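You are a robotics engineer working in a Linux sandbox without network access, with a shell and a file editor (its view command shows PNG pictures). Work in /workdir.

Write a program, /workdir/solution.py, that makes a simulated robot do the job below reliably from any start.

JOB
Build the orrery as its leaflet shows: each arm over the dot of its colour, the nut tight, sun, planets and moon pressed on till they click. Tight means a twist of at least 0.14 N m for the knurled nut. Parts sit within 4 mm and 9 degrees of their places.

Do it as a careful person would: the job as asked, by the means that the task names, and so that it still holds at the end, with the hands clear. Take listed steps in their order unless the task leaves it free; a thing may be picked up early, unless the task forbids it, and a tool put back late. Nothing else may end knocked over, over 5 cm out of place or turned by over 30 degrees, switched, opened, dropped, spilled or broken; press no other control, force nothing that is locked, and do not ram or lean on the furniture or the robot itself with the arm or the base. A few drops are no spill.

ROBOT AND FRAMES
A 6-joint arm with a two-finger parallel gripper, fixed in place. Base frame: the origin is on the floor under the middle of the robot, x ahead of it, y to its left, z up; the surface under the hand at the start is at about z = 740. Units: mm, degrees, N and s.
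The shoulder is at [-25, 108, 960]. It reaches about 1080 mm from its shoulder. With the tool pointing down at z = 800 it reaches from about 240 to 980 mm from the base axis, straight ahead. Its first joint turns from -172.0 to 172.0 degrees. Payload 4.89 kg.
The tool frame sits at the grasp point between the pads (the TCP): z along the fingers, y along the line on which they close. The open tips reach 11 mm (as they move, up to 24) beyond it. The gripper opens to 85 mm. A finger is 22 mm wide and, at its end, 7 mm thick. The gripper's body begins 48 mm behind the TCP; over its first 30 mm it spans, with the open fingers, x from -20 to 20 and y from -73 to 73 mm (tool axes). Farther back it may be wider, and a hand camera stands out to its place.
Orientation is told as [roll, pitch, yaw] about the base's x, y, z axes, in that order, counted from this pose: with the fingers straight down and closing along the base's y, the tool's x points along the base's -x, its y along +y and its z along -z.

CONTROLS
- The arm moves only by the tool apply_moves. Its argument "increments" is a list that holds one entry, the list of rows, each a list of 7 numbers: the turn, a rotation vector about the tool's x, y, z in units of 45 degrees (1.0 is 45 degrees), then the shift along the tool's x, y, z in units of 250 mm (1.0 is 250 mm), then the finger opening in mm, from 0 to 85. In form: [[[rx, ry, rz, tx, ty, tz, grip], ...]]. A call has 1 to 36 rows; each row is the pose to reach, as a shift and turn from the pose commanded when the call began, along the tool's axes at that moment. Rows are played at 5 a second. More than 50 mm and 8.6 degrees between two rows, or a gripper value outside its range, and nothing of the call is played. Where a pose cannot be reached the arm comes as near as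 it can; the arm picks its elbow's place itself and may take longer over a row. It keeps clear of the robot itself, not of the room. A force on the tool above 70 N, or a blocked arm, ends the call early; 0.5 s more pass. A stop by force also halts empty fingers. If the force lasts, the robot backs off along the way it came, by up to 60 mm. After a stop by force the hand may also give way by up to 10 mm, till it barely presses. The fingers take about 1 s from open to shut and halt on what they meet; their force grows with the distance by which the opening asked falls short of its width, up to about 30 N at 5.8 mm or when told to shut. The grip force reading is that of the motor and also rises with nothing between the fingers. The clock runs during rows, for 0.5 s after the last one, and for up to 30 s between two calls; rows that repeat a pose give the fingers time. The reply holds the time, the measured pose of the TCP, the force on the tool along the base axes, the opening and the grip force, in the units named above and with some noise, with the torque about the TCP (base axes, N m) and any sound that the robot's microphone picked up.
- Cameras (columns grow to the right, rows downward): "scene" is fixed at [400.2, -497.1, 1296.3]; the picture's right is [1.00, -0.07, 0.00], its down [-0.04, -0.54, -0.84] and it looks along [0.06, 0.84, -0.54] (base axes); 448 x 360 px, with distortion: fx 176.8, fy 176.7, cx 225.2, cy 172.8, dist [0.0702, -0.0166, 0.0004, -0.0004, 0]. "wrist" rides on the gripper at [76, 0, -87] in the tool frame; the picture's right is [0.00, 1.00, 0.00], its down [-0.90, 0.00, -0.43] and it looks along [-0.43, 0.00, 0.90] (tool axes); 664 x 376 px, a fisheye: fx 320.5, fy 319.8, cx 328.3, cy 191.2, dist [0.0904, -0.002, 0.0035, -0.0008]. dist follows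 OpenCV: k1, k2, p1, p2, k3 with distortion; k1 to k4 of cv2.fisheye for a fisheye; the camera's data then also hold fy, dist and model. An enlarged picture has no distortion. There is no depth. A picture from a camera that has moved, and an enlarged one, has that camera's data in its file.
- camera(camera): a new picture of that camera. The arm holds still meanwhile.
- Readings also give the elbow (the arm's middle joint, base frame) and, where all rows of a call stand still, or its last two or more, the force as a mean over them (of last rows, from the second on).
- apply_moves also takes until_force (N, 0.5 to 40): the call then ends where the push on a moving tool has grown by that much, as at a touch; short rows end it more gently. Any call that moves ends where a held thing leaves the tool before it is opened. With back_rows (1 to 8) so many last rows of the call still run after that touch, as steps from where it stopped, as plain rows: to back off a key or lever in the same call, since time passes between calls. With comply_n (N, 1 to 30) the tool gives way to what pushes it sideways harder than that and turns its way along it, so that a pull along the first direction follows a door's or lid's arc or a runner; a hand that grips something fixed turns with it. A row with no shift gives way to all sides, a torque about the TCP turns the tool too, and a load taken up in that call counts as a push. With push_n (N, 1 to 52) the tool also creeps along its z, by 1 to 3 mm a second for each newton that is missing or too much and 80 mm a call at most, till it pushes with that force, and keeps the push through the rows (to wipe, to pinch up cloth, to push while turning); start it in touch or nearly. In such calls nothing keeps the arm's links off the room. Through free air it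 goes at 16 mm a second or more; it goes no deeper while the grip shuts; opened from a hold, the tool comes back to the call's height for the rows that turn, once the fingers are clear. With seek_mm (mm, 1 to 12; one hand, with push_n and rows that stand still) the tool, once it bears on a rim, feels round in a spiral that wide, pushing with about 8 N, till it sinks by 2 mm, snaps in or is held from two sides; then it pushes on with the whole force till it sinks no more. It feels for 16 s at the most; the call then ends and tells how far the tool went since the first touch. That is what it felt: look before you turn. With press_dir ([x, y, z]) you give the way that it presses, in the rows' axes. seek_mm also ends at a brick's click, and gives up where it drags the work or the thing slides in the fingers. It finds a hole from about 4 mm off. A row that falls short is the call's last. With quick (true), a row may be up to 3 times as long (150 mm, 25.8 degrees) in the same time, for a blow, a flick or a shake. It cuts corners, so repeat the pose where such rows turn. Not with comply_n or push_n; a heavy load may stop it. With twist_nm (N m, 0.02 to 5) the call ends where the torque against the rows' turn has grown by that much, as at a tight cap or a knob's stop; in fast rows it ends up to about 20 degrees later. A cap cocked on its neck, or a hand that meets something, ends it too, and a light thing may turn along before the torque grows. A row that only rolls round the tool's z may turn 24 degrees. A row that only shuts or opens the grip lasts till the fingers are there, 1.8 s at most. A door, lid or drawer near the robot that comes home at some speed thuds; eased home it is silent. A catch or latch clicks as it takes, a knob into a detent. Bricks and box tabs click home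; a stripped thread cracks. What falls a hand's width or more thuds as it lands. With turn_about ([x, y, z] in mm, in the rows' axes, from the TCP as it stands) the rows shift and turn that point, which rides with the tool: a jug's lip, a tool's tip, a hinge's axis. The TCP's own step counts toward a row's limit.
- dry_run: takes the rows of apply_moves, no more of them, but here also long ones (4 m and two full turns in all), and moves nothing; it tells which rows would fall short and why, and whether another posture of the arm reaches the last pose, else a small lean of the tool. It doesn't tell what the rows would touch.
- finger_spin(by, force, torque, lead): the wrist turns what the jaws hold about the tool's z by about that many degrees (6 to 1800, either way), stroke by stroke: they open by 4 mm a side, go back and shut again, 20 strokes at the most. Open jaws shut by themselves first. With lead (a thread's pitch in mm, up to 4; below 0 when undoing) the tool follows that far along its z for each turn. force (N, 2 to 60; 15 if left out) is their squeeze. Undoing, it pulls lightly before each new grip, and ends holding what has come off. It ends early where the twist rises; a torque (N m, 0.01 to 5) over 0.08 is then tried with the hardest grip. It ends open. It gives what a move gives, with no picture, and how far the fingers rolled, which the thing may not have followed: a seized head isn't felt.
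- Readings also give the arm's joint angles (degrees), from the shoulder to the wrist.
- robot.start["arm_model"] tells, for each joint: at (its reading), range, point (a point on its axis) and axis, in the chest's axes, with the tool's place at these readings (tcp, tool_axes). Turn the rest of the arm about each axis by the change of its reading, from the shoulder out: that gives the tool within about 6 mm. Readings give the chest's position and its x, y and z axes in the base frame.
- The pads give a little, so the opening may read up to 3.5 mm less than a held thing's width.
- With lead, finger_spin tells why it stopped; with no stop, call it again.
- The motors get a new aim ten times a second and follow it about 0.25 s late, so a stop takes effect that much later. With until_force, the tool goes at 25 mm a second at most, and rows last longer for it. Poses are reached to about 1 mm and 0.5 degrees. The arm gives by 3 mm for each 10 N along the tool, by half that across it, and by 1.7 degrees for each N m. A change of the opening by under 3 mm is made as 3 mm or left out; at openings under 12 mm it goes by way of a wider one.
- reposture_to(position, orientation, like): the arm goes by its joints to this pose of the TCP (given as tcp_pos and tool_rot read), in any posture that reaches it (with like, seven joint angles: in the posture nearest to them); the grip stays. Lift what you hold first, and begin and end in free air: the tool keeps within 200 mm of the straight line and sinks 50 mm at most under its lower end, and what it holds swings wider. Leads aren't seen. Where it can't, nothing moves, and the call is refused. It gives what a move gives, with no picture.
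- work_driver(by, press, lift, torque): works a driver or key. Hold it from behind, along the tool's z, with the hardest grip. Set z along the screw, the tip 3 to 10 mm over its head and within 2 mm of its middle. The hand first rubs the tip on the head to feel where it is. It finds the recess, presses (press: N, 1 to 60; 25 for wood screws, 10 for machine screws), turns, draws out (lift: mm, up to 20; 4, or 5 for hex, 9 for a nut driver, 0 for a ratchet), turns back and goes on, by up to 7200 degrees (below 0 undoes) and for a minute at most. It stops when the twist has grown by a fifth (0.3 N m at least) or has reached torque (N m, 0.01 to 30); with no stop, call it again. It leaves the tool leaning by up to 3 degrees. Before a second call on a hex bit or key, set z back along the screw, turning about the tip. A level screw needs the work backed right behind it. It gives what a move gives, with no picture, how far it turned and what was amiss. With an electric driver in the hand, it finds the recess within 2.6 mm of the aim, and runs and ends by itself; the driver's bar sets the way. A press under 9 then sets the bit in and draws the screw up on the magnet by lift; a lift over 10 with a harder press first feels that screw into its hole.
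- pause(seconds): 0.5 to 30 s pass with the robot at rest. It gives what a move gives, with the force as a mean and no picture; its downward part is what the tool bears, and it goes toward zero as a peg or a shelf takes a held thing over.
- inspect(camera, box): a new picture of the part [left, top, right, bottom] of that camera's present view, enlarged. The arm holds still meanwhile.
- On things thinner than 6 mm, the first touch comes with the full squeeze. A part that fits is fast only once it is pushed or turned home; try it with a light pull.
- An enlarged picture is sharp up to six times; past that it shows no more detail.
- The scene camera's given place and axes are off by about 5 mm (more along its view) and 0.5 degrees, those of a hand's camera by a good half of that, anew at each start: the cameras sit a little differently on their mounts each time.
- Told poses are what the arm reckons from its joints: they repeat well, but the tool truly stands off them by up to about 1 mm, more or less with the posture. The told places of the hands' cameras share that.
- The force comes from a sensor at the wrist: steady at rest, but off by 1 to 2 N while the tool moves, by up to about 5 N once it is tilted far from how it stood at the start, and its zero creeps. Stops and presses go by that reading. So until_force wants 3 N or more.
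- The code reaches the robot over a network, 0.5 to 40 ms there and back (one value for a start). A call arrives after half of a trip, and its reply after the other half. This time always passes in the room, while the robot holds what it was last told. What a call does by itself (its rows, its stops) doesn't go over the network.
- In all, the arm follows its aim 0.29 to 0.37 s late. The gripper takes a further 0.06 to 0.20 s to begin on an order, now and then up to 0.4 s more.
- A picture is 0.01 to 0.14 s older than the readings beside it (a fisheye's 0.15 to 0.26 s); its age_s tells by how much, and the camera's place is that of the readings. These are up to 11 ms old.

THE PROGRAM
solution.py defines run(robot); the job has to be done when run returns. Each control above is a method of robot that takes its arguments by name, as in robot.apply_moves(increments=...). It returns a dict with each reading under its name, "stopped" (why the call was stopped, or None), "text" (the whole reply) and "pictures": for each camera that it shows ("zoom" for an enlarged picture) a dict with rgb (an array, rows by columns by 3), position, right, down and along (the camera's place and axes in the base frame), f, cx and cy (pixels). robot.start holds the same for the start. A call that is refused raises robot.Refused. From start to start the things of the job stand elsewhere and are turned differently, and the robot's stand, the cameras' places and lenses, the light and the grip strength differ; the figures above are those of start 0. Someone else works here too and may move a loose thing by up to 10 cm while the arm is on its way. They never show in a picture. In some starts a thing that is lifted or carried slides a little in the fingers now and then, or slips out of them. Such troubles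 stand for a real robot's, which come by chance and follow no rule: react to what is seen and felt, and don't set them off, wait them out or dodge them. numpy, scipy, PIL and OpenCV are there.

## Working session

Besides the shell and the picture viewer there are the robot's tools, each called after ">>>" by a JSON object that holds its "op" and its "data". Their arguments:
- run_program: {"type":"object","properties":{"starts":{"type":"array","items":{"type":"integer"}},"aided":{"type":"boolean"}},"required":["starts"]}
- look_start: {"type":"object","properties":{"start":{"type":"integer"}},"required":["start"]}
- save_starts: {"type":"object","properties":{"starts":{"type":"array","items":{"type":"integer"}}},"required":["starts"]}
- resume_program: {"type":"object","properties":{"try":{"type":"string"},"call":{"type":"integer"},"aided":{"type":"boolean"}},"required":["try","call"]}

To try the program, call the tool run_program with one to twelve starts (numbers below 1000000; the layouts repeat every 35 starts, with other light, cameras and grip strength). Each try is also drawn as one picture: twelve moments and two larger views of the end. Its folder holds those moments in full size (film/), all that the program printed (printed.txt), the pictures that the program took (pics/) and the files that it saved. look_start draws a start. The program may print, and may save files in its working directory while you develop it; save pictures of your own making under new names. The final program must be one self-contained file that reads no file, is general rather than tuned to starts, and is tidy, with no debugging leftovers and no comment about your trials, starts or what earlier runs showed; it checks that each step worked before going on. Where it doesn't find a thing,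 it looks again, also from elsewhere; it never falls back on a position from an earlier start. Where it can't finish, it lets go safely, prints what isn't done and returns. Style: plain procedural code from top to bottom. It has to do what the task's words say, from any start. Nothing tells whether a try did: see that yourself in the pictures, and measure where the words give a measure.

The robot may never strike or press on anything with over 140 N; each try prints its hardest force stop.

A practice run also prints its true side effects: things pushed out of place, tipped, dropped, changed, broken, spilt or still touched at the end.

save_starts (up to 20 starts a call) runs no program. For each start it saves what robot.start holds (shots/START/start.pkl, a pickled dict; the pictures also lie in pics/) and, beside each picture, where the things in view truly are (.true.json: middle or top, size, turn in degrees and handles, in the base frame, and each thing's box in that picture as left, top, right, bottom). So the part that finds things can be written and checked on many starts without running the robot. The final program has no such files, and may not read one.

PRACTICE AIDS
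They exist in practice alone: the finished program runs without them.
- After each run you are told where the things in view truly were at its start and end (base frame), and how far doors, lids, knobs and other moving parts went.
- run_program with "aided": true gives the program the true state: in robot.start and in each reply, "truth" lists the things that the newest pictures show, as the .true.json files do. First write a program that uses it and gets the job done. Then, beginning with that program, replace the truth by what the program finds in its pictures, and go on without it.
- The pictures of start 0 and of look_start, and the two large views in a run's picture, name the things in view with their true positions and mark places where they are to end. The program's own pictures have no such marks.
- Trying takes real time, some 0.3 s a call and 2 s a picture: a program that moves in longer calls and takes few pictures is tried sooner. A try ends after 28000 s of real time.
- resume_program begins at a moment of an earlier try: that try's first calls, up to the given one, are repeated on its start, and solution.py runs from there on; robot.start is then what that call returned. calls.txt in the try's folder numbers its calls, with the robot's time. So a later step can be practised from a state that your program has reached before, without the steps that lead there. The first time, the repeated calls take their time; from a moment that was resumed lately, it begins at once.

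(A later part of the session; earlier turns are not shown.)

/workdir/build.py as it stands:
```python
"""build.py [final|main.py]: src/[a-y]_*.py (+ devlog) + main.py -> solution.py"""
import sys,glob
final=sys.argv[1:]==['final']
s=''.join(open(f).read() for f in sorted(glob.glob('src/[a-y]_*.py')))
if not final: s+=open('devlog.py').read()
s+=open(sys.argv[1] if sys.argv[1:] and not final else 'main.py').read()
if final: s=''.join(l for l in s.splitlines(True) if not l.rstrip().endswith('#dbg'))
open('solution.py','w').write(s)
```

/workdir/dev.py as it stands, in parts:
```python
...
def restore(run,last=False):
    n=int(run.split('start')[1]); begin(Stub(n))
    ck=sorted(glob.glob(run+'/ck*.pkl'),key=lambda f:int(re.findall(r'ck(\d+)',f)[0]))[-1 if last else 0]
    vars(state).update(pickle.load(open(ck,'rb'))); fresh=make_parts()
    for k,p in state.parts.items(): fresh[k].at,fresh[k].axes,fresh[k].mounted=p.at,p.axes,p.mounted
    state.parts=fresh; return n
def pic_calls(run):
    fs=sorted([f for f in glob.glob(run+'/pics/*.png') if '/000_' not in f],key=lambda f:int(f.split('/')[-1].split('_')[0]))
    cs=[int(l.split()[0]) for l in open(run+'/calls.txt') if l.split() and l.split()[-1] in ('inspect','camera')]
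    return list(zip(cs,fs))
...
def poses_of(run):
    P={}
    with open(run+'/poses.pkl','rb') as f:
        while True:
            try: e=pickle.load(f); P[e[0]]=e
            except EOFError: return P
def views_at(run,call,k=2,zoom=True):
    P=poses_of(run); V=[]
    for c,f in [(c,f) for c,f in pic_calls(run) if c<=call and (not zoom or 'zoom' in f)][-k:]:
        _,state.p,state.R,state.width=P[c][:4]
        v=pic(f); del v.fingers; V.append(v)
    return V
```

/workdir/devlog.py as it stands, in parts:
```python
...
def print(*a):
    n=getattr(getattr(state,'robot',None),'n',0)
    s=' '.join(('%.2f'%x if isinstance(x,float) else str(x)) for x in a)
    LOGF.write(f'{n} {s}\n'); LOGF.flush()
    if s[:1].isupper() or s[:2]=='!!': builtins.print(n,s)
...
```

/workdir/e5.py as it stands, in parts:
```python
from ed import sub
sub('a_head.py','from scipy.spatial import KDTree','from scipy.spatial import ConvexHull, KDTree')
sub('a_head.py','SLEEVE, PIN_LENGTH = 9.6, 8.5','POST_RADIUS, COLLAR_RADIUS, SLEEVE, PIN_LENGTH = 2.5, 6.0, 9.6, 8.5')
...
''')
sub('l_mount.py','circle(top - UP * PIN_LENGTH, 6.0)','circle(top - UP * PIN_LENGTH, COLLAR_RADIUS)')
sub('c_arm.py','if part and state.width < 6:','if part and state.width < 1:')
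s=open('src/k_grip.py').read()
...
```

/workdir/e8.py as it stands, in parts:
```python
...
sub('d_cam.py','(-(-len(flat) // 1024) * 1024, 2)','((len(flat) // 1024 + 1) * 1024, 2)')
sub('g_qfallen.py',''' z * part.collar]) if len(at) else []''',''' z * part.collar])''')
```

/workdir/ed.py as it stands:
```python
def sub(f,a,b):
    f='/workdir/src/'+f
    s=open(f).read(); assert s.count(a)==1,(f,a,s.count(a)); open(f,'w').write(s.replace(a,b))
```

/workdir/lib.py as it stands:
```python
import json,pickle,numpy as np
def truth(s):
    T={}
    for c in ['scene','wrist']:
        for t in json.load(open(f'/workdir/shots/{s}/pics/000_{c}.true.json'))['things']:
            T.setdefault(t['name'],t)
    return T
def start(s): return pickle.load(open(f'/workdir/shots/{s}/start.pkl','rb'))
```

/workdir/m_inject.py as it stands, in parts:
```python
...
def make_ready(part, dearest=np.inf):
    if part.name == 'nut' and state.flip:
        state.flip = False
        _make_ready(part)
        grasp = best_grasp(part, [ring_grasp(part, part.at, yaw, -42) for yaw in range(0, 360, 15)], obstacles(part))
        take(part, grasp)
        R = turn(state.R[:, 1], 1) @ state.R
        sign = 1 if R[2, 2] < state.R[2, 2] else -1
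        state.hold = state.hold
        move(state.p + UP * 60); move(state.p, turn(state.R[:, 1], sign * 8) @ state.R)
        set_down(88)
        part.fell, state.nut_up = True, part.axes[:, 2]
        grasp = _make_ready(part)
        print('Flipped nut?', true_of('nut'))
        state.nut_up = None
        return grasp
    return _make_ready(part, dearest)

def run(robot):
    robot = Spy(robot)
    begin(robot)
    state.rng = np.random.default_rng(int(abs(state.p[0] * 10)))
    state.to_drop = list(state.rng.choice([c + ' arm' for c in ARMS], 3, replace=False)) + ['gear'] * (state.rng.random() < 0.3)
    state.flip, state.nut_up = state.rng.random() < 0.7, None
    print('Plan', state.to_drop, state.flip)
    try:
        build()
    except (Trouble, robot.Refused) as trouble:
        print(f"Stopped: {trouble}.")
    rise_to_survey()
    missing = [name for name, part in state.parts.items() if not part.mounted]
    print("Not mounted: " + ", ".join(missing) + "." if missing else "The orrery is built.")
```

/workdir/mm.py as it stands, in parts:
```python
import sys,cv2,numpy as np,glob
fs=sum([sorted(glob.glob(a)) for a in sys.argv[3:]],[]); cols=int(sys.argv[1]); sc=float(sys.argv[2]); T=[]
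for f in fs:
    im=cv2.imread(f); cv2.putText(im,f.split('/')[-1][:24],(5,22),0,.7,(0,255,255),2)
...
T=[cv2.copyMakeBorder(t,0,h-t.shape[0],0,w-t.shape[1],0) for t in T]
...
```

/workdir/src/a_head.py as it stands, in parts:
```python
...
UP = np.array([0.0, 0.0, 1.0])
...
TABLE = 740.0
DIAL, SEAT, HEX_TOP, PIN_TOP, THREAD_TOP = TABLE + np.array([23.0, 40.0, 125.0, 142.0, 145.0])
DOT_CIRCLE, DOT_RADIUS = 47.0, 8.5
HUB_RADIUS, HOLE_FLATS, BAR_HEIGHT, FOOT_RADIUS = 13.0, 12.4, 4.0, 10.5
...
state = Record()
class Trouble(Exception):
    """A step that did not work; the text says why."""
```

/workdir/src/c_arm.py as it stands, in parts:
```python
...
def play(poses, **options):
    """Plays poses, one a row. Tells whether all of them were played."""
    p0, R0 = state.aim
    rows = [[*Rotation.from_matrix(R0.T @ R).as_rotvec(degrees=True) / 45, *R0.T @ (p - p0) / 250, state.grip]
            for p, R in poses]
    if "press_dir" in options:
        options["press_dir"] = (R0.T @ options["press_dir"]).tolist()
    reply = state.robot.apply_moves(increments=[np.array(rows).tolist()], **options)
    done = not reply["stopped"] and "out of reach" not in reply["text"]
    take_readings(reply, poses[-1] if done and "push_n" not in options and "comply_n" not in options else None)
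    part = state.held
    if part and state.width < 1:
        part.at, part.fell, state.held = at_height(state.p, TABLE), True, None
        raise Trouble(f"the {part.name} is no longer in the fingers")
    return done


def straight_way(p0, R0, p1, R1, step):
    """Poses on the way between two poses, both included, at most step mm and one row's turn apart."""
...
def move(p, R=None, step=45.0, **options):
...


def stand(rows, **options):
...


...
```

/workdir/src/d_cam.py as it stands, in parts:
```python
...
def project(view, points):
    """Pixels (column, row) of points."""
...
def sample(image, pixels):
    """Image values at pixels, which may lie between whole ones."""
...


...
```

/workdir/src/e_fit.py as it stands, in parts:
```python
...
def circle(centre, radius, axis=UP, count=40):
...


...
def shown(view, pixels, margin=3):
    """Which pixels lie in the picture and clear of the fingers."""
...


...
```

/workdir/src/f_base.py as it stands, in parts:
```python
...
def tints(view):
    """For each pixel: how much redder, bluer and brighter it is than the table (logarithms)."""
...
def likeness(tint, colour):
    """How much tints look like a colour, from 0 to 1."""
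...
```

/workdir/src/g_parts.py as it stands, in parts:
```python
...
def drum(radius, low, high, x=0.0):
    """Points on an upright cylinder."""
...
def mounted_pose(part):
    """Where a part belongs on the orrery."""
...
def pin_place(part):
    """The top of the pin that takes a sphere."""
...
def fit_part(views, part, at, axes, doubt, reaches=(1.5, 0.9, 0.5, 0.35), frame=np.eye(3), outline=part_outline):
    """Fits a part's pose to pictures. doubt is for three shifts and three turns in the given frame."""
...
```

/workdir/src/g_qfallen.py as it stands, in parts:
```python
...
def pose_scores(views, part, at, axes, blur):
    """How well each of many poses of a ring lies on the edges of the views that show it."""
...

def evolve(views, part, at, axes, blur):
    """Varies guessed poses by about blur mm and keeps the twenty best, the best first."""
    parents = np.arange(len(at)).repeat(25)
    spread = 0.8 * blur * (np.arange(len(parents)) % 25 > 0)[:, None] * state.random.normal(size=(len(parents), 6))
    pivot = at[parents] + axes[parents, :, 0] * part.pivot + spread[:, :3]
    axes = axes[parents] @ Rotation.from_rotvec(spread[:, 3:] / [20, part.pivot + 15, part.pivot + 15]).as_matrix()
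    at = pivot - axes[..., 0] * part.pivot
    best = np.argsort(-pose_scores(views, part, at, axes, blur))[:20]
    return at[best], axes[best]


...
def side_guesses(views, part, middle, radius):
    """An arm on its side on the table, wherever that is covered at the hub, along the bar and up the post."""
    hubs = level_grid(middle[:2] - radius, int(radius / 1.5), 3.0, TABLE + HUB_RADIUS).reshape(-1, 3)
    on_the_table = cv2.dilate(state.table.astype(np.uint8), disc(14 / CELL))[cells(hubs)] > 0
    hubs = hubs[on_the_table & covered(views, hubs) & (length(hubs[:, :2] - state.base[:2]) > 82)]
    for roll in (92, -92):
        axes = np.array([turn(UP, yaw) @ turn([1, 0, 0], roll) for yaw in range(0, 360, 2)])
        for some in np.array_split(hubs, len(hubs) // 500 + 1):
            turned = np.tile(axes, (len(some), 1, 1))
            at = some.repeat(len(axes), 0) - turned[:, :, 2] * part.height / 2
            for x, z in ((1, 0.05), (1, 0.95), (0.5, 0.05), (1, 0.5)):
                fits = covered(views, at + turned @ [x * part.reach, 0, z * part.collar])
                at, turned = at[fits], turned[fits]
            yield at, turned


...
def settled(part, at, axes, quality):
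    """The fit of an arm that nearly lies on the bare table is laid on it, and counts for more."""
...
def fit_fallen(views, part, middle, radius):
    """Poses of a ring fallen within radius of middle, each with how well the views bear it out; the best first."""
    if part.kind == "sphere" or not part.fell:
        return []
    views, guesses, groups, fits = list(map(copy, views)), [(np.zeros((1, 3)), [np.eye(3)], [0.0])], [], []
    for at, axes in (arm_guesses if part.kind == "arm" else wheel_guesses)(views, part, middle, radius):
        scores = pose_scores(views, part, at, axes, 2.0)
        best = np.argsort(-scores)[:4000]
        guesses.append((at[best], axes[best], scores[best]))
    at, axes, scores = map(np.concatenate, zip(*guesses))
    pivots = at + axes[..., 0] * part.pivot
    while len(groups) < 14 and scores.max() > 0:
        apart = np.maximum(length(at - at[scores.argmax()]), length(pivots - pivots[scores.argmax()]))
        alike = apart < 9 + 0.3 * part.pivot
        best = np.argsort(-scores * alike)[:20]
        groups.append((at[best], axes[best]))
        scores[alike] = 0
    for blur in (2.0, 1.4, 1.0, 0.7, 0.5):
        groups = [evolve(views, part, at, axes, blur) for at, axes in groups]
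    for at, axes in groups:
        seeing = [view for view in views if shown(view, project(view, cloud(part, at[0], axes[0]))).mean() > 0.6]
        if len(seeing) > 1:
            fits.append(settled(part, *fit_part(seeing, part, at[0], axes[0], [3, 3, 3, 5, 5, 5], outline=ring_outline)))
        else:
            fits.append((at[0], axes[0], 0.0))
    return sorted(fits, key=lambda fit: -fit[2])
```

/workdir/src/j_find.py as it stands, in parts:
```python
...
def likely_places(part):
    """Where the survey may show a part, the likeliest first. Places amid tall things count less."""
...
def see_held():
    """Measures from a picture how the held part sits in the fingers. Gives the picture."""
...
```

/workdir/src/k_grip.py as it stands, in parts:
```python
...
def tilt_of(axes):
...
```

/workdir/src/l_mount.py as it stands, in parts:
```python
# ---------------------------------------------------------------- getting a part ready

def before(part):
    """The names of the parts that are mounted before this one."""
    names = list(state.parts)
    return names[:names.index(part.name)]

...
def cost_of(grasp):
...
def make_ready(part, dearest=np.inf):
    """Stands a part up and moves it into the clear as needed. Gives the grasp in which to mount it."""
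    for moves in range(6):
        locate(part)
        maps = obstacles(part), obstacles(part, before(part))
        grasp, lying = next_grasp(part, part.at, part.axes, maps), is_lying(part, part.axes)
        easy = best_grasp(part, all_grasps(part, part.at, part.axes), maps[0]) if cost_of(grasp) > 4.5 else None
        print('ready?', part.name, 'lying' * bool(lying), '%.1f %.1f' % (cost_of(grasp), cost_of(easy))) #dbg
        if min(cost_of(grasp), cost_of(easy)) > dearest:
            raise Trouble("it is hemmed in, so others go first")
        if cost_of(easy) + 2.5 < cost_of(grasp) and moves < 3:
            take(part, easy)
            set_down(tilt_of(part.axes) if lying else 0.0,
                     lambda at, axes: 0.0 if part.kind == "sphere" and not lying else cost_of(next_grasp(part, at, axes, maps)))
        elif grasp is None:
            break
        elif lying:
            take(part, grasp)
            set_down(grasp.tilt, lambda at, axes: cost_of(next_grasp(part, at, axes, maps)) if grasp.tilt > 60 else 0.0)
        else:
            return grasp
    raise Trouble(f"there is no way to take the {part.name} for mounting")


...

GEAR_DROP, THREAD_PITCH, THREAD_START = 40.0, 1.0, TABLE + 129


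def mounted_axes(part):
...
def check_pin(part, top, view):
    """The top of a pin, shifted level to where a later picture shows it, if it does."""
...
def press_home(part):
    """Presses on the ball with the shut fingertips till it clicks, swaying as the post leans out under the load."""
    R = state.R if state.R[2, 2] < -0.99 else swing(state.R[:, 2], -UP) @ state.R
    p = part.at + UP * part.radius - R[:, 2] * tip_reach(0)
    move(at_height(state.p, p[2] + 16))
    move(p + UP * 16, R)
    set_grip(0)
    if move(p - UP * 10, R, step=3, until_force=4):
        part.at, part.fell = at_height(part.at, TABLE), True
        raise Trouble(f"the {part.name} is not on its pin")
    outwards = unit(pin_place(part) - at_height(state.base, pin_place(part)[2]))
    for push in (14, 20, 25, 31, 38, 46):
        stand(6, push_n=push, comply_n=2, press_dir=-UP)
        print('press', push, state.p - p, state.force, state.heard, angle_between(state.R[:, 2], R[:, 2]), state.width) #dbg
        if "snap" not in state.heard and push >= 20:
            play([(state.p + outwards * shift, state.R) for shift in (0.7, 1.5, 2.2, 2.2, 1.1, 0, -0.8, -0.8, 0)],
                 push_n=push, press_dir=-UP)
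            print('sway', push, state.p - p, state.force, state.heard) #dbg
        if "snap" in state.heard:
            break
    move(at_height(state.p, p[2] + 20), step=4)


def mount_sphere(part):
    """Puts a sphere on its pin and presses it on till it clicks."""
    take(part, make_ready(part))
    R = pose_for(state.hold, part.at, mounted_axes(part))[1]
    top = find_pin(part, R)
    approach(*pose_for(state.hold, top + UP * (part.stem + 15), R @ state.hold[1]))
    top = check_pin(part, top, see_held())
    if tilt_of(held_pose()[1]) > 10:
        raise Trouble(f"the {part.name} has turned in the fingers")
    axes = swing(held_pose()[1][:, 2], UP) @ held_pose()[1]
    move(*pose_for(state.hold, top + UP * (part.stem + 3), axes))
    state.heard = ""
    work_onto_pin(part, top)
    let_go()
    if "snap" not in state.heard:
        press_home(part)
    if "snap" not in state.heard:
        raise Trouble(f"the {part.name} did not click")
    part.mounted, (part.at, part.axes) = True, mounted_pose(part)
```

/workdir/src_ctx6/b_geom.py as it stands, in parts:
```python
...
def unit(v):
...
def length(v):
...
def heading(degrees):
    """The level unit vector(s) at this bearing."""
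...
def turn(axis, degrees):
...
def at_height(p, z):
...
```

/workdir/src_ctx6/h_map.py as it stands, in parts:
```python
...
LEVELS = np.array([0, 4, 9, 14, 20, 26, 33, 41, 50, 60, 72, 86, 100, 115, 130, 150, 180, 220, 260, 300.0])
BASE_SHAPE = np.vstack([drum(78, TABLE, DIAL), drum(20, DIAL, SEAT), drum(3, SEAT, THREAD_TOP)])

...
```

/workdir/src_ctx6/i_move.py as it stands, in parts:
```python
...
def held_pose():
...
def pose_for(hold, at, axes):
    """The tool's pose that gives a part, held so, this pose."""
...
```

```bash
cd /workdir && awk '$1>=278 && $1<=362' runs/027_start3/log.txt | cut -c1-170 | grep -v survey; echo; awk '$1>=325 && $1<=440' runs/026_start18/log.txt | cut -c1-170 | grep -v "survey [^b]"; echo; awk '$1>=520 && $1<=562' runs/027_start3/log.txt | cut -c1-170;  echo; awk '$1>=500 && $1<=560' runs/027_start30/log.txt | cut -c1-170; echo; awk '$1>=690 && $1<=760' runs/027_start5/log.txt | cut -c1-170
```

```text
279 see gear 1.00 [ 686.1 -115.   739.7] 0.00
279 ready? gear  0.5 1000.0
279 take gear cost 0.5 lean 18 65.00 [ 685.8 -114.8  764.7]
282 width 54.10 54.00
283 !! stopped in row 5: the held thing left the tool; the commanded pose is now the measured one [686.1, -115.1, 785.9] 36.90
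283 mount plan gear 0.07
284 Gear: the gear is no longer in the fingers.
292 see gear 0.14 [620.  230.  763.3] 0.00
292 see gear 0.13 [671.8 239.9 762.7] 0.00
292 see fallen gear 0.36 [639.4 267.2 791.5] 89.28
292 see gear not there [637.2 283.3 740. ]
304 see gear 0.16 [572.  165.1 740.4] 0.00
304 see gear 0.17 [584.3 166.7 738.9] 0.00
304 see fallen gear 0.25 [584.6 153.2 757.1] 16.59
304 see gear not there [581.2 155.3 740. ]
308 see gear 0.11 [603.8 312.4 761.1] 0.00
308 see fallen gear 0.45 [601.2 341.9 765.4] 107.57
308 see gear not there [584.4 324.7 761.9]
312 see gear 0.14 [651.7 327.8 763.9] 0.00
312 see gear 0.16 [683.8 295.2 740.6] 0.00
312 see fallen gear 0.40 [693.1 283.2 762.6] 100.66
312 see gear not there [673.4 329.  767.3]
316 see gear 0.13 [603.6 312.5 761.4] 0.00
316 see fallen gear 0.41 [596.  332.1 770.8] 107.58
316 see gear not there [578.  322.  764.4]
352 see gear 0.99 [ 686.4 -115.   739.4] 0.00
352 ready? gear  0.1 1000.0
352 take gear cost 0.1 lean 0 65.00 [ 686.4 -115.   762.3]
355 width 53.60 54.00
356 mount plan gear 0.08
359 see dial 0.83 [ 0.1 -0.4 -0. ]
360 held fits [98.6 98.6 98.6 98.6]
360 see held 0.99 [-0.1 -0.7 -0.4] [-0.4 -0.1  0. ]

338 survey blue arm None
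338 survey black arm [503.  185.4 740. ]
338 survey black planet [631.  -13.6 757.3]
338 survey blue planet [751.  -95.6 760.5]
343 see fallen blue arm 0.21 [729.5 -14.1 775.3] 24.83
343 see blue arm not there [825.  -57.9 738.9]
347 see fallen blue arm 0.27 [695.7 -19.2 856.8] 153.53
347 see blue arm not there [805.7 -49.6 783.6]
351 see fallen blue arm 0.22 [725.  -19.3 741.7] 31.57
351 see blue arm not there [ 658.6 -166.3  783.3]
351 Blue arm: the blue arm is not to be seen.
382 survey blue arm None
382 survey black arm [503.  185.4 740. ]
382 survey black planet [631.  -13.6 757.3]
382 survey blue planet [751.  -97.6 760.5]
387 see fallen blue arm 0.20 [802.2 -58.8 763.6] 145.14
387 see blue arm not there [753.2  -1.5 820.2]
391 see fallen blue arm 0.21 [681.8 -34.7 862.2] 126.24
391 see blue arm not there [698.3 -60.1 832.8]
396 see fallen blue arm 0.23 [704.8 -32.5 798.3] 20.24
396 see blue arm not there [717.6 -23.  734.8]
396 Blue arm: the blue arm is not to be seen.
427 survey blue arm None
427 survey black arm [503.  185.4 740. ]
427 survey black planet [631.  -13.6 757.3]
427 survey blue planet [751.  -97.6 760.5]
432 see blue arm 0.89 [398.3 291.4 739.9] 0.00
432 ready? blue arm  1.2 1000.0
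436 see black planet 0.92 [630.7 -12.7 756. ] 0.00
436 ready? black planet  0.7 1000.0

522 see fallen green arm 0.44 [659.5 334.1 832.2] 54.07
522 see green arm not there [702.1 396.3 740. ]
536 see fallen green arm 0.59 [727.  325.5 753. ] 90.00
536 ready? green arm lying 27.9 1000.0
536 take green arm cost 27.9 lean 17 23.00 [803.6 300.2 768.9]
539 width 12.00 12.00
540 set down green arm cost 3.9 [480.5 355.5 754. ]
544 touch [ 0.2  0.7 11. ]
544 Green arm: something stands where the part was to be set down.
544 set down green arm cost 0.1 [504.5 139.5 753. ]
548 touch [-0.2 -0.4 10.4]
548 Setting down: something stands where the part was to be set down.
548 set down green arm cost 0.0 [468.5 415.5 753. ]
552 touch [1.  0.2 9.8]
559 see fallen green arm 0.66 [491.8 430.1 753. ] 90.00
559 ready? green arm lying 5.3 1000.0
559 take green arm cost 5.3 lean 30 23.00 [545.  373.5 768.3]
562 width 12.00 12.00

500 see dial 0.78 [-0.  -0.1 -0. ]
501 held fits [94.9 94.9 94.9 95. ]
501 see held 0.95 [ 0.4  1.1 -0.2] [0.9 0.3 0.6]
504 sink 7 -7.16 [ 1.2  1.4 -1. ]
505 sink 8 -1.06 [0.2 0.8 6.3]
511 see nut 1.00 [846.8 368.7 739.3] 0.00
511 ready? nut  2.6 1000.0
511 take nut cost 29.0 lean 42 33.00 [851.  353.3 767.2]
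513 short [ 0.5 -1.3 79.1]
513 Nut: the hand met something on its way down.
519 see nut 1.00 [846.9 368.6 739.2] 0.00
519 ready? nut  2.5 1000.0
519 take nut cost 2.5 lean 0 38.00 [846.9 368.6 765.9]
522 width 26.50 27.00
523 mount plan nut 0.32
525 see dial 0.63 [0.1 0.1 0. ]
526 held fits [98.1 98.1 96.3 98.1]
526 see held 0.98 [ 0.6  1.4 -0.1] [0.7 0.  0. ]
528 sink 5 -1.64 [1.  2.  0.6]
531 spin 865.36 None
533 spin 866.48 None
535 spin 863.37 the twist at the wrist rose to the torque asked for
539 see pin 0.72 [ 0.5 -0.   0.3]
543 see black planet 0.86 [533.5 297.2 755.3] 0.00
543 ready? black planet  0.2 1000.0
543 take black planet cost 0.2 lean 0 25.00 [533.5 297.2 774.2]
546 width 13.70 14.00
547 mount plan black planet 0.23
551 see pin 0.73 [-4.1  1.3 -0.8]
553 held fits [55.4 55.4 73.4 48.2]
553 see held 0.80 [-1.1  1.8  0.5] [ 0.6 12.3 -0.2]
553 pin again 0.94 [ 0.3  0.1 -0. ]
553 Black planet: the black planet has turned in the fingers.
553 set down black planet cost 0.0 [544.5 309.7 756.6]
556 held fits [74.1 74.1 74.  68.6]
556 see held 0.86 [ 0.5 -0.2 -0.6] [  0.  -12.5  -0.1]
558 touch [-0.  -0.1 -1.2]

690 mount plan orange planet 0.06
694 see pin 0.98 [-0.  -0.5 -0.7]
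696 held fits [97.6 97.6 84.5 90.1]
696 see held 1.00 [-0.2  0.1 -0.5] [-1.5 -0.1 -0. ]
696 pin again 0.95 [ 0.1  0.  -0. ]
698 sink 5 -2.88 [0.3 0.3 0.1]
698 on pin [ 0.1  0.2 -5.9] [0.3 0.3 0.1] 
699 rocked [  1.4  -1.1 -12. ] [ 3.2 -3.7  5. ] 
700 eased [  0.6  -1.2 -10.4] [ 2.7 -2.3  3. ] 
706 press 14 [ 1.1 -0.3 -6.6] [ 0.3 -0.5  9.3]  0.22 0.00
707 press 20 [ 1.6 -0.9 -9.2] [ 1.  -1.4 17.1]  0.40 0.00
708 sway 20 [ 1.3 -1.  -9.9] [ 1.8 -3.3 19.9] 
709 press 25 [  2.6  -1.8 -11.5] [ 1.  -2.4 23.3]  0.40 0.00
710 sway 25 [  2.4  -1.7 -11.7] [ 1.6 -2.1 24.1] 
711 press 31 [  2.9  -2.3 -13. ] [ 1.1 -2.2 29. ]  0.76 0.00
712 sway 31 [  2.8  -2.3 -13.1] [ 0.5 -2.6 31.4] 
713 press 38 [  3.3  -3.9 -14.5] [ 0.6 -2.4 36.2]  1.04 0.00
714 sway 38 [  2.8  -3.4 -14.7] [ 1.6 -1.9 38.1] 
715 press 46 [  4.2  -5.6 -16.5] [ 1.4 -2.7 43.5]  1.33 0.00
716 sway 46 [  4.1  -5.3 -17. ] [ 2.4 -3.9 46.4] 
717 Orange planet: the orange planet did not click.
723 see orange planet 0.96 [739.4 299.5 893.4] 0.00
723 ready? orange planet  0.5 1000.0
723 take orange planet cost 0.5 lean 0 41.00 [739.4 299.5 909.1]
726 width 29.70 30.00
727 mount plan orange planet 0.06
731 see pin 0.85 [ 0.7 -0.3 -1.1]
734 held fits [92.  82.9 81.7 87.2]
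734 see held 1.00 [0.7 0.3 0.1] [-1.1 -3.6 -0. ]
734 pin again 0.91 [-0.1 -0.2 -0. ]
736 sink 5 -2.34 [ 1.1 -0.8  1. ]
736 on pin [ 0.9 -0.8 -5.3] [ 1.1 -0.8  1. ] 
737 rocked [  0.8  -1.5 -11.8] [ 3.7 -3.1  5.4] 
738 eased [  0.3  -1.3 -10.8] [ 2.3 -1.9  2.8] 
744 press 14 [ 0.7 -0.1 -6.3] [ 1.5 -0.5  9. ]  0.45 0.00
745 press 20 [ 1.9 -0.5 -8.7] [ 2.5 -1.4 17.1]  0.76 0.00
746 sway 20 [ 2.3 -0.8 -9.4] [ 3.3 -1.3 19.6] 
747 press 25 [  2.8  -0.9 -10.7] [ 2.9 -1.3 23.4]  0.82 0.00
748 sway 25 [  3.   -0.9 -11. ] [ 2.1 -1.2 25.2] 
749 press 31 [  3.9  -1.8 -12.5] [ 2.1 -1.1 29.1]  0.82 0.00
750 sway 31 [  3.9  -1.4 -12.7] [ 2.7 -1.9 30.4] 
751 press 38 [  4.9  -3.  -14. ] [ 2.3 -2.2 35.8]  0.92 0.00
752 sway 38 [  4.4  -2.6 -13.9] [ 2.6 -2.2 36.9] 
753 press 46 [  5.9  -4.5 -15.8] [ 2.9 -2.4 43.1]  1.22 0.00
754 sway 46 [  5.8  -4.6 -16. ] [ 3.6 -2.3 45.2] 
755 heard snap
759 see purple planet 1.00 [712.7 203.3 759.8] 0.00
759 ready? purple planet  0.0 1000.0
759 take purple planet cost 0.0 lean 0 51.00 [712.7 203.3 774.4]
```

```bash
cd /workdir && python - <<'EOF'
import glob,re
for f in sorted(glob.glob('runs/02[4-7]_start*/log.txt')):
    L=open(f).read().splitlines(); out=[]; cur=None; last=''
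    for i,l in enumerate(L):
        m=re.match(r'\d+ mount plan (.*) [\d.]+$',l)
        if m: cur=m[1].split()[0]; last='hold'
        m=re.match(r'\d+ (press|sway) (\d+) \[.*?\] \[(.*?)\] *(snap)?',l)
        if m and m[4]: out.append(f'{cur}:{m[1][0]}{m[2]}')
        m=re.match(r'\d+ (on pin|rocked|eased).*snap',l)
        if m: out.append(f'{cur}:hold')
        if 'did not click' in l: out.append(f'{cur}:NO')
    print(f[5:-8],' '.join(out))
EOF
grep -n "blue arm" runs/026_start18/log.txt | head -20; python mm.py 2 1 runs/027_start30/n0553_held.jpg runs/027_start30/n0556_held.jpg
```

```text
024_start1 black:p20 green:p20 moon:p14 blue:p20 red:p33 orange:p20 purple:p20 sun:p20
024_start11 
024_start17 black:p14 green:p20 moon:p26 blue:p20 red:p41 orange:p14 purple:p20 sun:p20
024_start22 
024_start24 green:p20 moon:hold blue:p50 red:p41 purple:p20 sun:p14
024_start27 black:p20 green:p20 moon:p14 blue:p20 red:p33 orange:p20 purple:p20 sun:p20
024_start28 
024_start4 black:p20 green:p20 moon:hold blue:p20 red:p41 orange:p14 sun:p20
024_start5 black:p14 green:p20 moon:p14 blue:p20 red:p41 purple:p20 sun:p20
024_start6 black:p20 green:p20 moon:p14 blue:p20 red:p26 orange:p20 purple:p20 sun:p20
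025_start11 
025_start22 
025_start24 
025_start28 
025_start3 black:p20 green:p20 moon:p14 blue:p20 red:p41 orange:p20 purple:p20 sun:p20
025_start30 
025_start34 black:NO black:p14 green:p14 moon:p14 blue:p20 red:NO orange:p20 purple:p14 sun:p20
025_start7 
026_start10 black:p14 green:p20 moon:p14 blue:p20 red:s20 orange:p14 purple:p20 sun:p20
026_start12 black:p20 green:p20 moon:p14 blue:p20 red:s31 orange:s38 purple:p20 sun:p20
026_start14 black:p14 green:p14 moon:s20 blue:p14 red:s20 orange:p14 purple:p14 sun:p14
026_start15 black:p20 green:p20 moon:p14 blue:p20 red:s20 orange:p14 purple:p20 sun:p20
026_start16 black:p14 green:p20 moon:p14 blue:p20 red:s25 orange:s20 purple:p14 sun:p14
026_start18 black:p14 green:p20 moon:p14 blue:p20 red:s25 orange:p14 purple:p20 sun:p14
026_start8 black:p14 green:s20 moon:p14 blue:p20 red:s31 orange:s20 purple:p20 sun:p20
026_start9 black:p20 green:p20 moon:p14 blue:p20 red:s20 orange:p20 purple:p20 sun:p20
027_start1 
027_start11 black:p20 green:p20 moon:s20 blue:hold red:s20 orange:p20 purple:p20 sun:p20
027_start13 black:p14 green:p14 moon:hold blue:p14 red:p14 orange:p14 purple:p14 sun:p14
027_start17 black:p14 green:p20 moon:s20 blue:p20 red:p14 orange:p14 purple:p20 sun:p20
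027_start3 black:p20 green:p20 moon:hold blue:p20 red:s38 orange:s20 purple:p20 sun:p20
027_start30 black:p14 green:s25 moon:s20 blue:s20 red:s25 orange:s20 purple:p14 sun:p20
027_start5 black:p14 green:p20 moon:s20 blue:p20 red:s25 orange:NO purple:p20 sun:p20
027_start7 black:p20 green:p20 moon:p14 blue:p20 red:s20 orange:s20 purple:s20 sun:p20
6:44 survey blue arm None
160:338 survey blue arm None
172:343 see fallen blue arm 0.21 [729.5 -14.1 775.3] 24.83
173:343 see blue arm not there [825.  -57.9 738.9]
174:347 see fallen blue arm 0.27 [695.7 -19.2 856.8] 153.53
175:347 see blue arm not there [805.7 -49.6 783.6]
176:351 see fallen blue arm 0.22 [725.  -19.3 741.7] 31.57
177:351 see blue arm not there [ 658.6 -166.3  783.3]
178:351 Blue arm: the blue arm is not to be seen.
183:382 survey blue arm None
195:387 see fallen blue arm 0.20 [802.2 -58.8 763.6] 145.14
196:387 see blue arm not there [753.2  -1.5 820.2]
197:391 see fallen blue arm 0.21 [681.8 -34.7 862.2] 126.24
198:391 see blue arm not there [698.3 -60.1 832.8]
199:396 see fallen blue arm 0.23 [704.8 -32.5 798.3] 20.24
200:396 see blue arm not there [717.6 -23.  734.8]
201:396 Blue arm: the blue arm is not to be seen.
206:427 survey blue arm None
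218:432 see blue arm 0.89 [398.3 291.4 739.9] 0.00
219:432 ready? blue arm  1.2 1000.0
```

View /tmp/m.png

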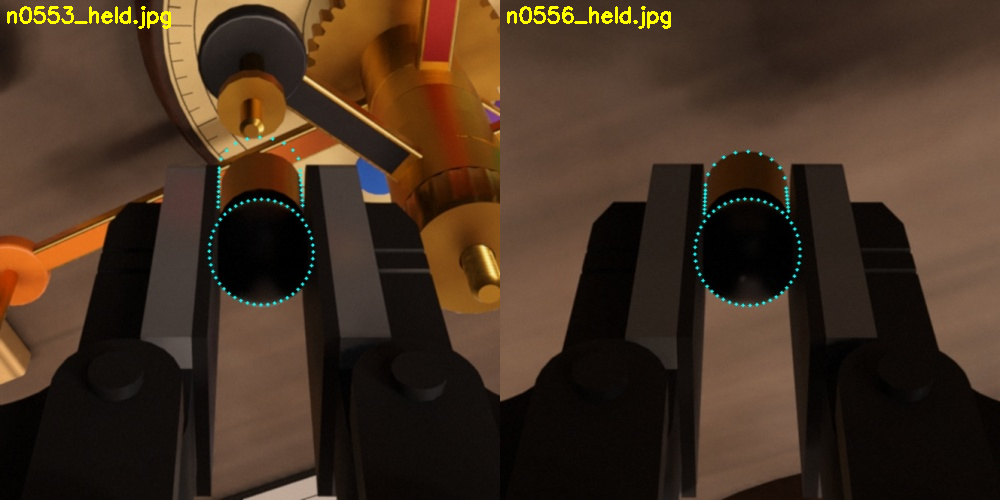

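```bash
cd /workdir && python - <<'EOF'
import glob,re,numpy as np
T=[]
for f in sorted(glob.glob('runs/02[67]_start*/log.txt')):
    L=open(f).read().splitlines(); cur=None
    for i,l in enumerate(L):
        m=re.match(r'\d+ take (.*) cost',l)
        if m: cur=m[1]
        m=re.match(r'(\d+) see held ([\d.]+) \[(.*?)\] \[(.*?)\]',l)
        if m and not re.search('arm|gear|nut',cur) and any('see pin' in x for x in L[i-3:i]):
            r=np.array(m[4].split(),float); t=np.hypot(r[0],r[1]); T.append(t)
            if t>4: print(f[5:-8],cur,l,'|',L[i-1][4:],'|',[x for x in L[i:i+8] if 'on pin' in x][:1])
print(len(T),np.percentile(T,[50,75,90,95]))
EOF
cat t_paint.py | head -40
```

```text
026_start15 sun 685 see held 0.97 [-0.3  0.  -1. ] [-5.4  0.5  0. ] | held fits [94.9 95.  95.  78.4] | ['687 on pin [ 0.3 -0.4 -7.2] [ 1.1 -0.8  0.1] ']
027_start30 black planet 553 see held 0.80 [-1.1  1.8  0.5] [ 0.6 12.3 -0.2] | held fits [55.4 55.4 73.4 48.2] | []
124 [0.58309519 1.05228123 1.75508971 2.55363858]
from dev import *
D=[]
for run in sorted(glob.glob('runs/02[456]_start*')):
    if not glob.glob(run+'/ck*') or not glob.glob(run+'/pics/*') or not glob.glob(run+'/poses.pkl'): continue
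    n=restore(run); call=int(re.findall(r'ck(\d+)',sorted(glob.glob(run+'/ck*.pkl'),key=lambda f:int(re.findall(r'ck(\d+)',f)[0]))[0])[0])
    V=views_at(run,call,10); L=open(run+'/log.txt').read().splitlines()
    if n==18: p=state.parts['blue arm']; p.at,p.axes=np.array([398.3,291.4,740.]),turn(UP,264)
    for part in state.parts.values():
        if part.kind!='arm' or part.at is None: continue
        painted = np.vstack([line([20, 0, BAR_HEIGHT], [part.reach - 15, 0, BAR_HEIGHT], 12), circle([part.reach, 0, BAR_HEIGHT], 7.5, count=8)])
        D.append((run,part.colour,'survey',tints_at(V,placed(painted,part.at,part.axes)[:,:3])))
        for l in [l for l in L if f' see {part.name} 0' in l or f' see {part.name} 1' in l][:1]:
            at=np.array(re.findall(r'\[([-\d. e+]+)\]',l)[0].split(),float)
            if length(at-part.at)<3: D.append((run,part.colour,'close',tints_at(views_at(run,int(l.split()[0]),2),placed(painted,at,part.axes)[:,:3])))
pickle.dump(D,open('paint.pkl','wb'))
```

```bash
cd /workdir && cat > t_surv2.py <<'EOF'
from dev import *
# replays the first survey of runs with the current code: how strongly, and at what rank, each ring is sighted
for run in sys.argv[1:]:
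    if not glob.glob(run+'/ck*') or not glob.glob(run+'/pics/*') or not glob.glob(run+'/poses.pkl'): continue
    n=restore(run); call=int(re.findall(r'ck(\d+)',sorted(glob.glob(run+'/ck*.pkl'),key=lambda f:int(re.findall(r'ck(\d+)',f)[0]))[0])[0])
    state.survey=views_at(run,call,10); L=open(run+'/log.txt').read().splitlines()
    true={k:p.at for k,p in state.parts.items()}
    if n==18: true['blue arm']=np.array([398.3,291.4,740.])
    for p in state.parts.values(): p.at=None
    out=[]
    for k,p in state.parts.items():
        S=likely_places(p)
        hit=[i for i,s in enumerate(S) if true[k] is not None and length((s.at-true[k])[:2])<12]
        out.append('%s %s'%(k.split()[0][:3]+k.split()[-1][:1], '%.2f%s'%(S[hit[0]].score,'#%d'%hit[0] if hit[0] else '') if hit else 'MISS' if true[k] is not None else '?'))
        if S and S[0].score>0.35: p.at,p.axes=S[0].at,turn(UP,S[0].yaw)
    print(run[5:],' '.join(out),flush=True)
EOF
(python t_surv2.py runs/026_start* > /tmp/sa.txt 2>&1 & python t_surv2.py runs/027_start* > /tmp/sb.txt 2>&1; wait); cat /tmp/sa.txt /tmp/sb.txt
```

```text
026_start10 geag 0.78 pura 0.54 oraa 0.65 reda 0.66 blua 0.61 grea 0.56 blaa 0.44 nutn 0.74 blap 0.54 grep 0.87 moom 0.86 blup 0.80 redp 0.85 orap 0.68 purp 0.86 suns 0.85
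026_start12 geag 0.56 pura 0.53 oraa 0.55 reda 0.58 blua 0.60 grea 0.62 blaa 0.53 nutn 0.65 blap 0.47 grep 0.81 moom 0.82 blup 0.73 redp 0.90 orap 0.72 purp 0.90 suns 0.81
026_start14 geag 0.77 pura 0.70 oraa 0.64 reda 0.64 blua 0.65 grea 0.68 blaa 0.52 nutn 0.80 blap 0.44 grep 0.85 moom 0.78 blup 0.76 redp 0.76 orap 0.64 purp 0.89 suns 0.85
026_start15 geag 0.74 pura 0.65 oraa 0.66 reda 0.63 blua 0.63 grea 0.63 blaa 0.51 nutn 0.69 blap 0.57 grep 0.83 moom 0.80 blup 0.80 redp 0.83 orap 0.71 purp 0.90 suns 0.85
026_start16 geag 0.73 pura 0.70 oraa 0.53 reda 0.54 blua 0.59 grea 0.60 blaa 0.43 nutn 0.78 blap 0.56 grep 0.84 moom 0.77 blup 0.77 redp 0.87 orap 0.70 purp 0.88 suns 0.86
026_start18 geag 0.71 pura 0.64 oraa 0.70 reda 0.70 blua 0.68 grea 0.64 blaa 0.60 nutn 0.76 blap 0.40 grep 0.84 moom 0.83 blup 0.72 redp 0.87 orap 0.57 purp 0.87 suns 0.77
026_start8 geag 0.71 pura 0.70 oraa 0.56 reda 0.55 blua 0.61 grea 0.64 blaa 0.55 nutn 0.70 blap 0.43 grep 0.85 moom 0.78 blup 0.80 redp 0.88 orap 0.63 purp 0.87 suns 0.85
026_start9 geag 0.73 pura 0.60 oraa 0.65 reda 0.59 blua 0.58 grea 0.56 blaa 0.44 nutn 0.60 blap 0.40 grep 0.86 moom 0.74 blup 0.79 redp 0.88 orap 0.57 purp 0.89 suns 0.84
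027_start1 geag 0.68 pura 0.59 oraa 0.66 reda 0.60 blua 0.62 grea 0.59 blaa 0.44 nutn 0.70 blap 0.52 grep 0.85 moom 0.80 blup 0.82 redp 0.82 orap 0.58 purp 0.80 suns 0.83
027_start11 geag 0.76 pura 0.65 oraa 0.64 reda 0.64 blua 0.58 grea 0.66 blaa 0.58 nutn 0.76 blap 0.52 grep 0.86 moom 0.79 blup 0.83 redp 0.86 orap 0.61 purp 0.87 suns 0.85
027_start13 geag 0.66 pura 0.65 oraa 0.68 reda 0.63 blua 0.64 grea 0.67 blaa 0.47 nutn 0.65 blap 0.57 grep 0.85 moom 0.85 blup 0.80 redp 0.75 orap 0.53 purp 0.77 suns 0.84
027_start17 geag 0.79 pura 0.69 oraa 0.71 reda 0.70 blua 0.69 grea 0.64 blaa 0.45 nutn 0.75 blap 0.57 grep 0.85 moom 0.76 blup 0.78 redp 0.88 orap 0.43 purp 0.85 suns 0.83
027_start3 geag 0.74 pura 0.70 oraa 0.72 reda 0.67 blua 0.73 grea 0.62 blaa 0.54 nutn 0.79 blap 0.53 grep 0.84 moom 0.80 blup 0.84 redp 0.88 orap 0.74 purp 0.87 suns 0.87
027_start30 geag 0.66 pura 0.53 oraa 0.61 reda 0.63 blua 0.47 grea 0.47 blaa 0.41 nutn 0.47 blap 0.41 grep 0.80 moom 0.78 blup 0.73 redp 0.83 orap 0.60 purp 0.89 suns 0.84
027_start5 geag 0.75 pura 0.65 oraa 0.70 reda 0.67 blua 0.68 grea 0.66 blaa 0.48 nutn 0.60 blap 0.57 grep 0.83 moom 0.76 blup 0.84 redp 0.86 orap 0.61 purp 0.90 suns 0.84
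027_start7 geag 0.61 pura 0.72 oraa 0.58 reda 0.62 blua 0.70 grea 0.58 blaa 0.54 nutn 0.62 blap 0.42 grep 0.86 moom 0.83 blup 0.70 redp 0.89 orap 0.73 purp 0.90 suns 0.85
```

```bash
cd /workdir && cp -r src src_ctx7 && cat > e9.py <<'EOF'
from ed import sub
sub('g_qfallen.py','''def evolve(views''','''def brassy(views, part, at, axes):
    """For each of many poses of a ring, whether the views show brass where its hub would be, from 0 to 1."""
    hub = circle(UP * part.height / 2, 9.5, count=6)[:, :3]
    points, total, count = at[:, None] + hub @ axes.transpose(0, 2, 1), 0.6, 1
    for view in views:
        pixels = project(view, points)
        seen = shown(view, pixels)
        total = total + (seen * likeness(sample(tints(view), pixels), "brass")).sum(-1)
        count = count + seen.sum(-1)
    return np.minimum(total / count / 0.6, 1)


def evolve(views''')
sub('g_qfallen.py','''        scores = pose_scores(views, part, at, axes, 2.0)
        best = np.argsort(-scores)[:4000]
        guesses.append((at[best], axes[best], scores[best]))
''','''        scores = pose_scores(views, part, at, axes, 2.0)
        best = np.argsort(-scores)[:8000]
        guesses.append((at[best], axes[best], scores[best] * brassy(views, part, at[best], axes[best])))
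''')
sub('g_qfallen.py','''        if len(seeing) > 1:
            fits.append(settled(part, *fit_part(seeing, part, at[0], axes[0], [3, 3, 3, 5, 5, 5], outline=ring_outline)))
        else:
            fits.append((at[0], axes[0], 0.0))
''','''        at, axes, quality = at[0], axes[0], 0.0
        if len(seeing) > 1:
            at, axes, quality = settled(part, *fit_part(seeing, part, at, axes, [3, 3, 3, 5, 5, 5], outline=ring_outline))
        fits.append((at, axes, quality * brassy(views, part, at[None], axes[None])[0]))
''')
sub('c_arm.py','''        raise Trouble(f"the {part.name} is no longer in the fingers")
    return done
''','''        raise Trouble(f"the {part.name} is no longer in the fingers")
    if part and "left the tool" in reply["text"]:
        stand(4)
    return done
''')
sub('l_mount.py','''        if cost_of(easy) + 2.5 < cost_of(grasp) and moves < 3:''','''        if cost_of(easy) + 2.5 < cost_of(grasp) and cost_of(easy) < BLOCKED and moves < 3:''')
sub('l_mount.py','''        elif grasp is None:
            break''','''        elif cost_of(grasp) > BLOCKED:
            break''')
sub('l_mount.py','''# ---------------------------------------------------------------- getting a part ready

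''','''# ---------------------------------------------------------------- getting a part ready

BLOCKED = 90.0      # A grasp that costs more would run into something.


''')
sub('l_mount.py','''    outwards = unit(pin_place(part) - at_height(state.base, pin_place(part)[2]))
    for push in (14, 20, 25, 31, 38, 46):
''','''    out = at_height(pin_place(part), 0) - at_height(state.base, 0)
    sways = [unit(out) * shift for shift in (0.7, 1.5, 2.2, 2.2, 1.1, 0, -0.8, -0.8, 0)]
    sways += [turn(UP, 720 * share) @ unit(out) * 2.5 * np.sin(np.pi * share) for share in np.linspace(0, 1, 19)[1:]]
    for push in (push for push in (14, 20, 25, 31, 38, 46) if push * (length(out) - BASE_RADIUS) < TIPPING_MOMENT):
''')
sub('l_mount.py','''            play([(state.p + outwards * shift, state.R) for shift in (0.7, 1.5, 2.2, 2.2, 1.1, 0, -0.8, -0.8, 0)],
                 push_n=push, press_dir=-UP)
''','''            play([(state.p + sway, state.R) for sway in sways], push_n=push, press_dir=-UP)
''')
sub('l_mount.py','''GEAR_DROP, THREAD_PITCH, THREAD_START = 40.0, 1.0, TABLE + 129
''','''GEAR_DROP, THREAD_PITCH, THREAD_START = 40.0, 1.0, TABLE + 129
TIPPING_MOMENT = 2100.0     # N mm about the base's rim that a press stays under.
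''')
sub('a_head.py','DOT_CIRCLE, DOT_RADIUS = 47.0, 8.5','BASE_RADIUS, DOT_CIRCLE, DOT_RADIUS = 78.0, 47.0, 8.5')
sub('h_map.py','drum(78, TABLE, DIAL)','drum(BASE_RADIUS, TABLE, DIAL)')
sub('g_qfallen.py','state.base[:2]) > 82)','state.base[:2]) > BASE_RADIUS + 4)')
sub('l_mount.py','''    top = check_pin(part, top, see_held())
    if tilt_of(held_pose()[1]) > 10:
''','''    hold = state.hold
    top = check_pin(part, top, see_held())
    if tilt_of(held_pose()[1]) > 4:
        # Edges behind the sleeve can mislead, so it is seen again against another background.
        state.hold = hold
        move(state.p + UP * 40)
        see_held()
    if tilt_of(held_pose()[1]) > 10:
''')
sub('l_mount.py','''    move(*pose_for(state.hold, top + UP * (part.stem + 3), axes))
    state.heard = ""
''','''    move(*pose_for(state.hold, top + UP * (part.stem + 3), axes), step=14)
    state.heard = ""
''')
EOF
python e9.py && python build.py && cat > t_fall4.py <<'EOF'
from dev import *
# wide searches (four views) after a drop, with the current code
for spec in sys.argv[1:]:
    run,name,n0=spec.split(':'); run='runs/'+run; name=name.replace('_',' '); n0=int(n0)
    L=open(run+'/log.txt').read().splitlines(); restore(run); P=poses_of(run); PC=[c for c,f in pic_calls(run) if 'zoom' in f]
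    l=[x for x in L if x.startswith(f'{n0} see {name} not there')][0]; mid=at_height(np.array(re.findall(r'\[(.*?)\]',l)[0].split(),float),TABLE+10)
    n=[c for c in PC if c>n0][3]; part=state.parts[name]; part.fell=True; state.base=P[n][6]
    for k,p in state.parts.items():
        if p.kind!='sphere' and list(state.parts).index(k)<list(state.parts).index(name): p.mounted=True; p.at,p.axes=mounted_pose(p)
    part.at=None; V=views_at(run,n,4); t=time.time(); fits=fit_fallen(V,part,mid,170+0.5*part.pivot)
    print(spec,[(at.round().astype(int).tolist(),round(tilt_of(axes)),round(float(q),2)) for at,axes,q in fits[:4]],'%.0fs'%(time.time()-t),flush=True)
EOF
(python t_fall4.py 027_start1:black_arm:468 027_start11:black_arm:536 027_start17:red_arm:382 > /tmp/a.txt 2>&1 & python t_fall4.py 027_start3:green_arm:522 027_start7:purple_arm:366 027_start30:green_arm:463 > /tmp/b.txt 2>&1; wait); cat /tmp/a.txt /tmp/b.txt
```

```text
027_start1:black_arm:468 [([582, 241, 753], 90, 0.74), ([575, 238, 735], 79, 0.39), ([871, 180, 745], 88, 0.36), ([580, 217, 749], 112, 0.32)] 18s
027_start11:black_arm:536 [([774, -59, 753], 90, 0.66), ([771, -65, 772], 81, 0.34), ([957, 13, 753], 90, 0.34), ([765, -59, 732], 21, 0.28)] 12s
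027_start17:red_arm:382 [([717, 272, 754], 95, 0.85), ([872, 47, 748], 62, 0.43), ([925, 99, 753], 90, 0.41), ([912, 101, 750], 67, 0.4)] 21s
027_start3:green_arm:522 [([727, 325, 753], 90, 0.62), ([748, 188, 747], 69, 0.48), ([739, 195, 753], 58, 0.36), ([723, 339, 755], 86, 0.25)] 17s
027_start7:purple_arm:366 [([464, 409, 754], 93, 0.67), ([686, 415, 753], 119, 0.46), ([616, 353, 751], 85, 0.44), ([578, 306, 750], 66, 0.37)] 19s
027_start30:green_arm:463 [([631, 540, 740], 0, 0.52), ([902, 332, 752], 107, 0.35), ([861, 312, 753], 92, 0.32), ([874, 309, 753], 78, 0.3)] 16s
```

```bash
cd /workdir && python - <<'EOF'
s=open('m_inject.py').read()
s=s.replace('''def run(robot):''','''_take = take
def take(part, grasp):
    _take(part, grasp)
    if state.shove and part.name in state.shove and all(state.parts[n].mounted for n in before(part)):
        state.shove.remove(part.name)
        shift = heading(state.rng.uniform(0, 360)) * state.rng.uniform(8, 70)
        state.base = state.base + [shift[0], shift[1], state.rng.uniform(-15, 15)]
        print('Base shoved before', part.name, shift)

def run(robot):''')
s=s.replace("3, replace=False))","2, replace=False))")
s=s.replace("    print('Plan', state.to_drop, state.flip)","    state.flip = False; names = list(state.parts); state.shove = [names[state.rng.integers(8)], names[8 + state.rng.integers(8)]]\n    print('Plan', [str(x) for x in state.to_drop], state.shove)")
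open('m_inject2.py','w').write(s)
EOF
python build.py && python fake2.py 2 && python build.py m_inject2.py
```

```text
258 The orrery is built.
== 2 sim 505 pics 73 real 18
```

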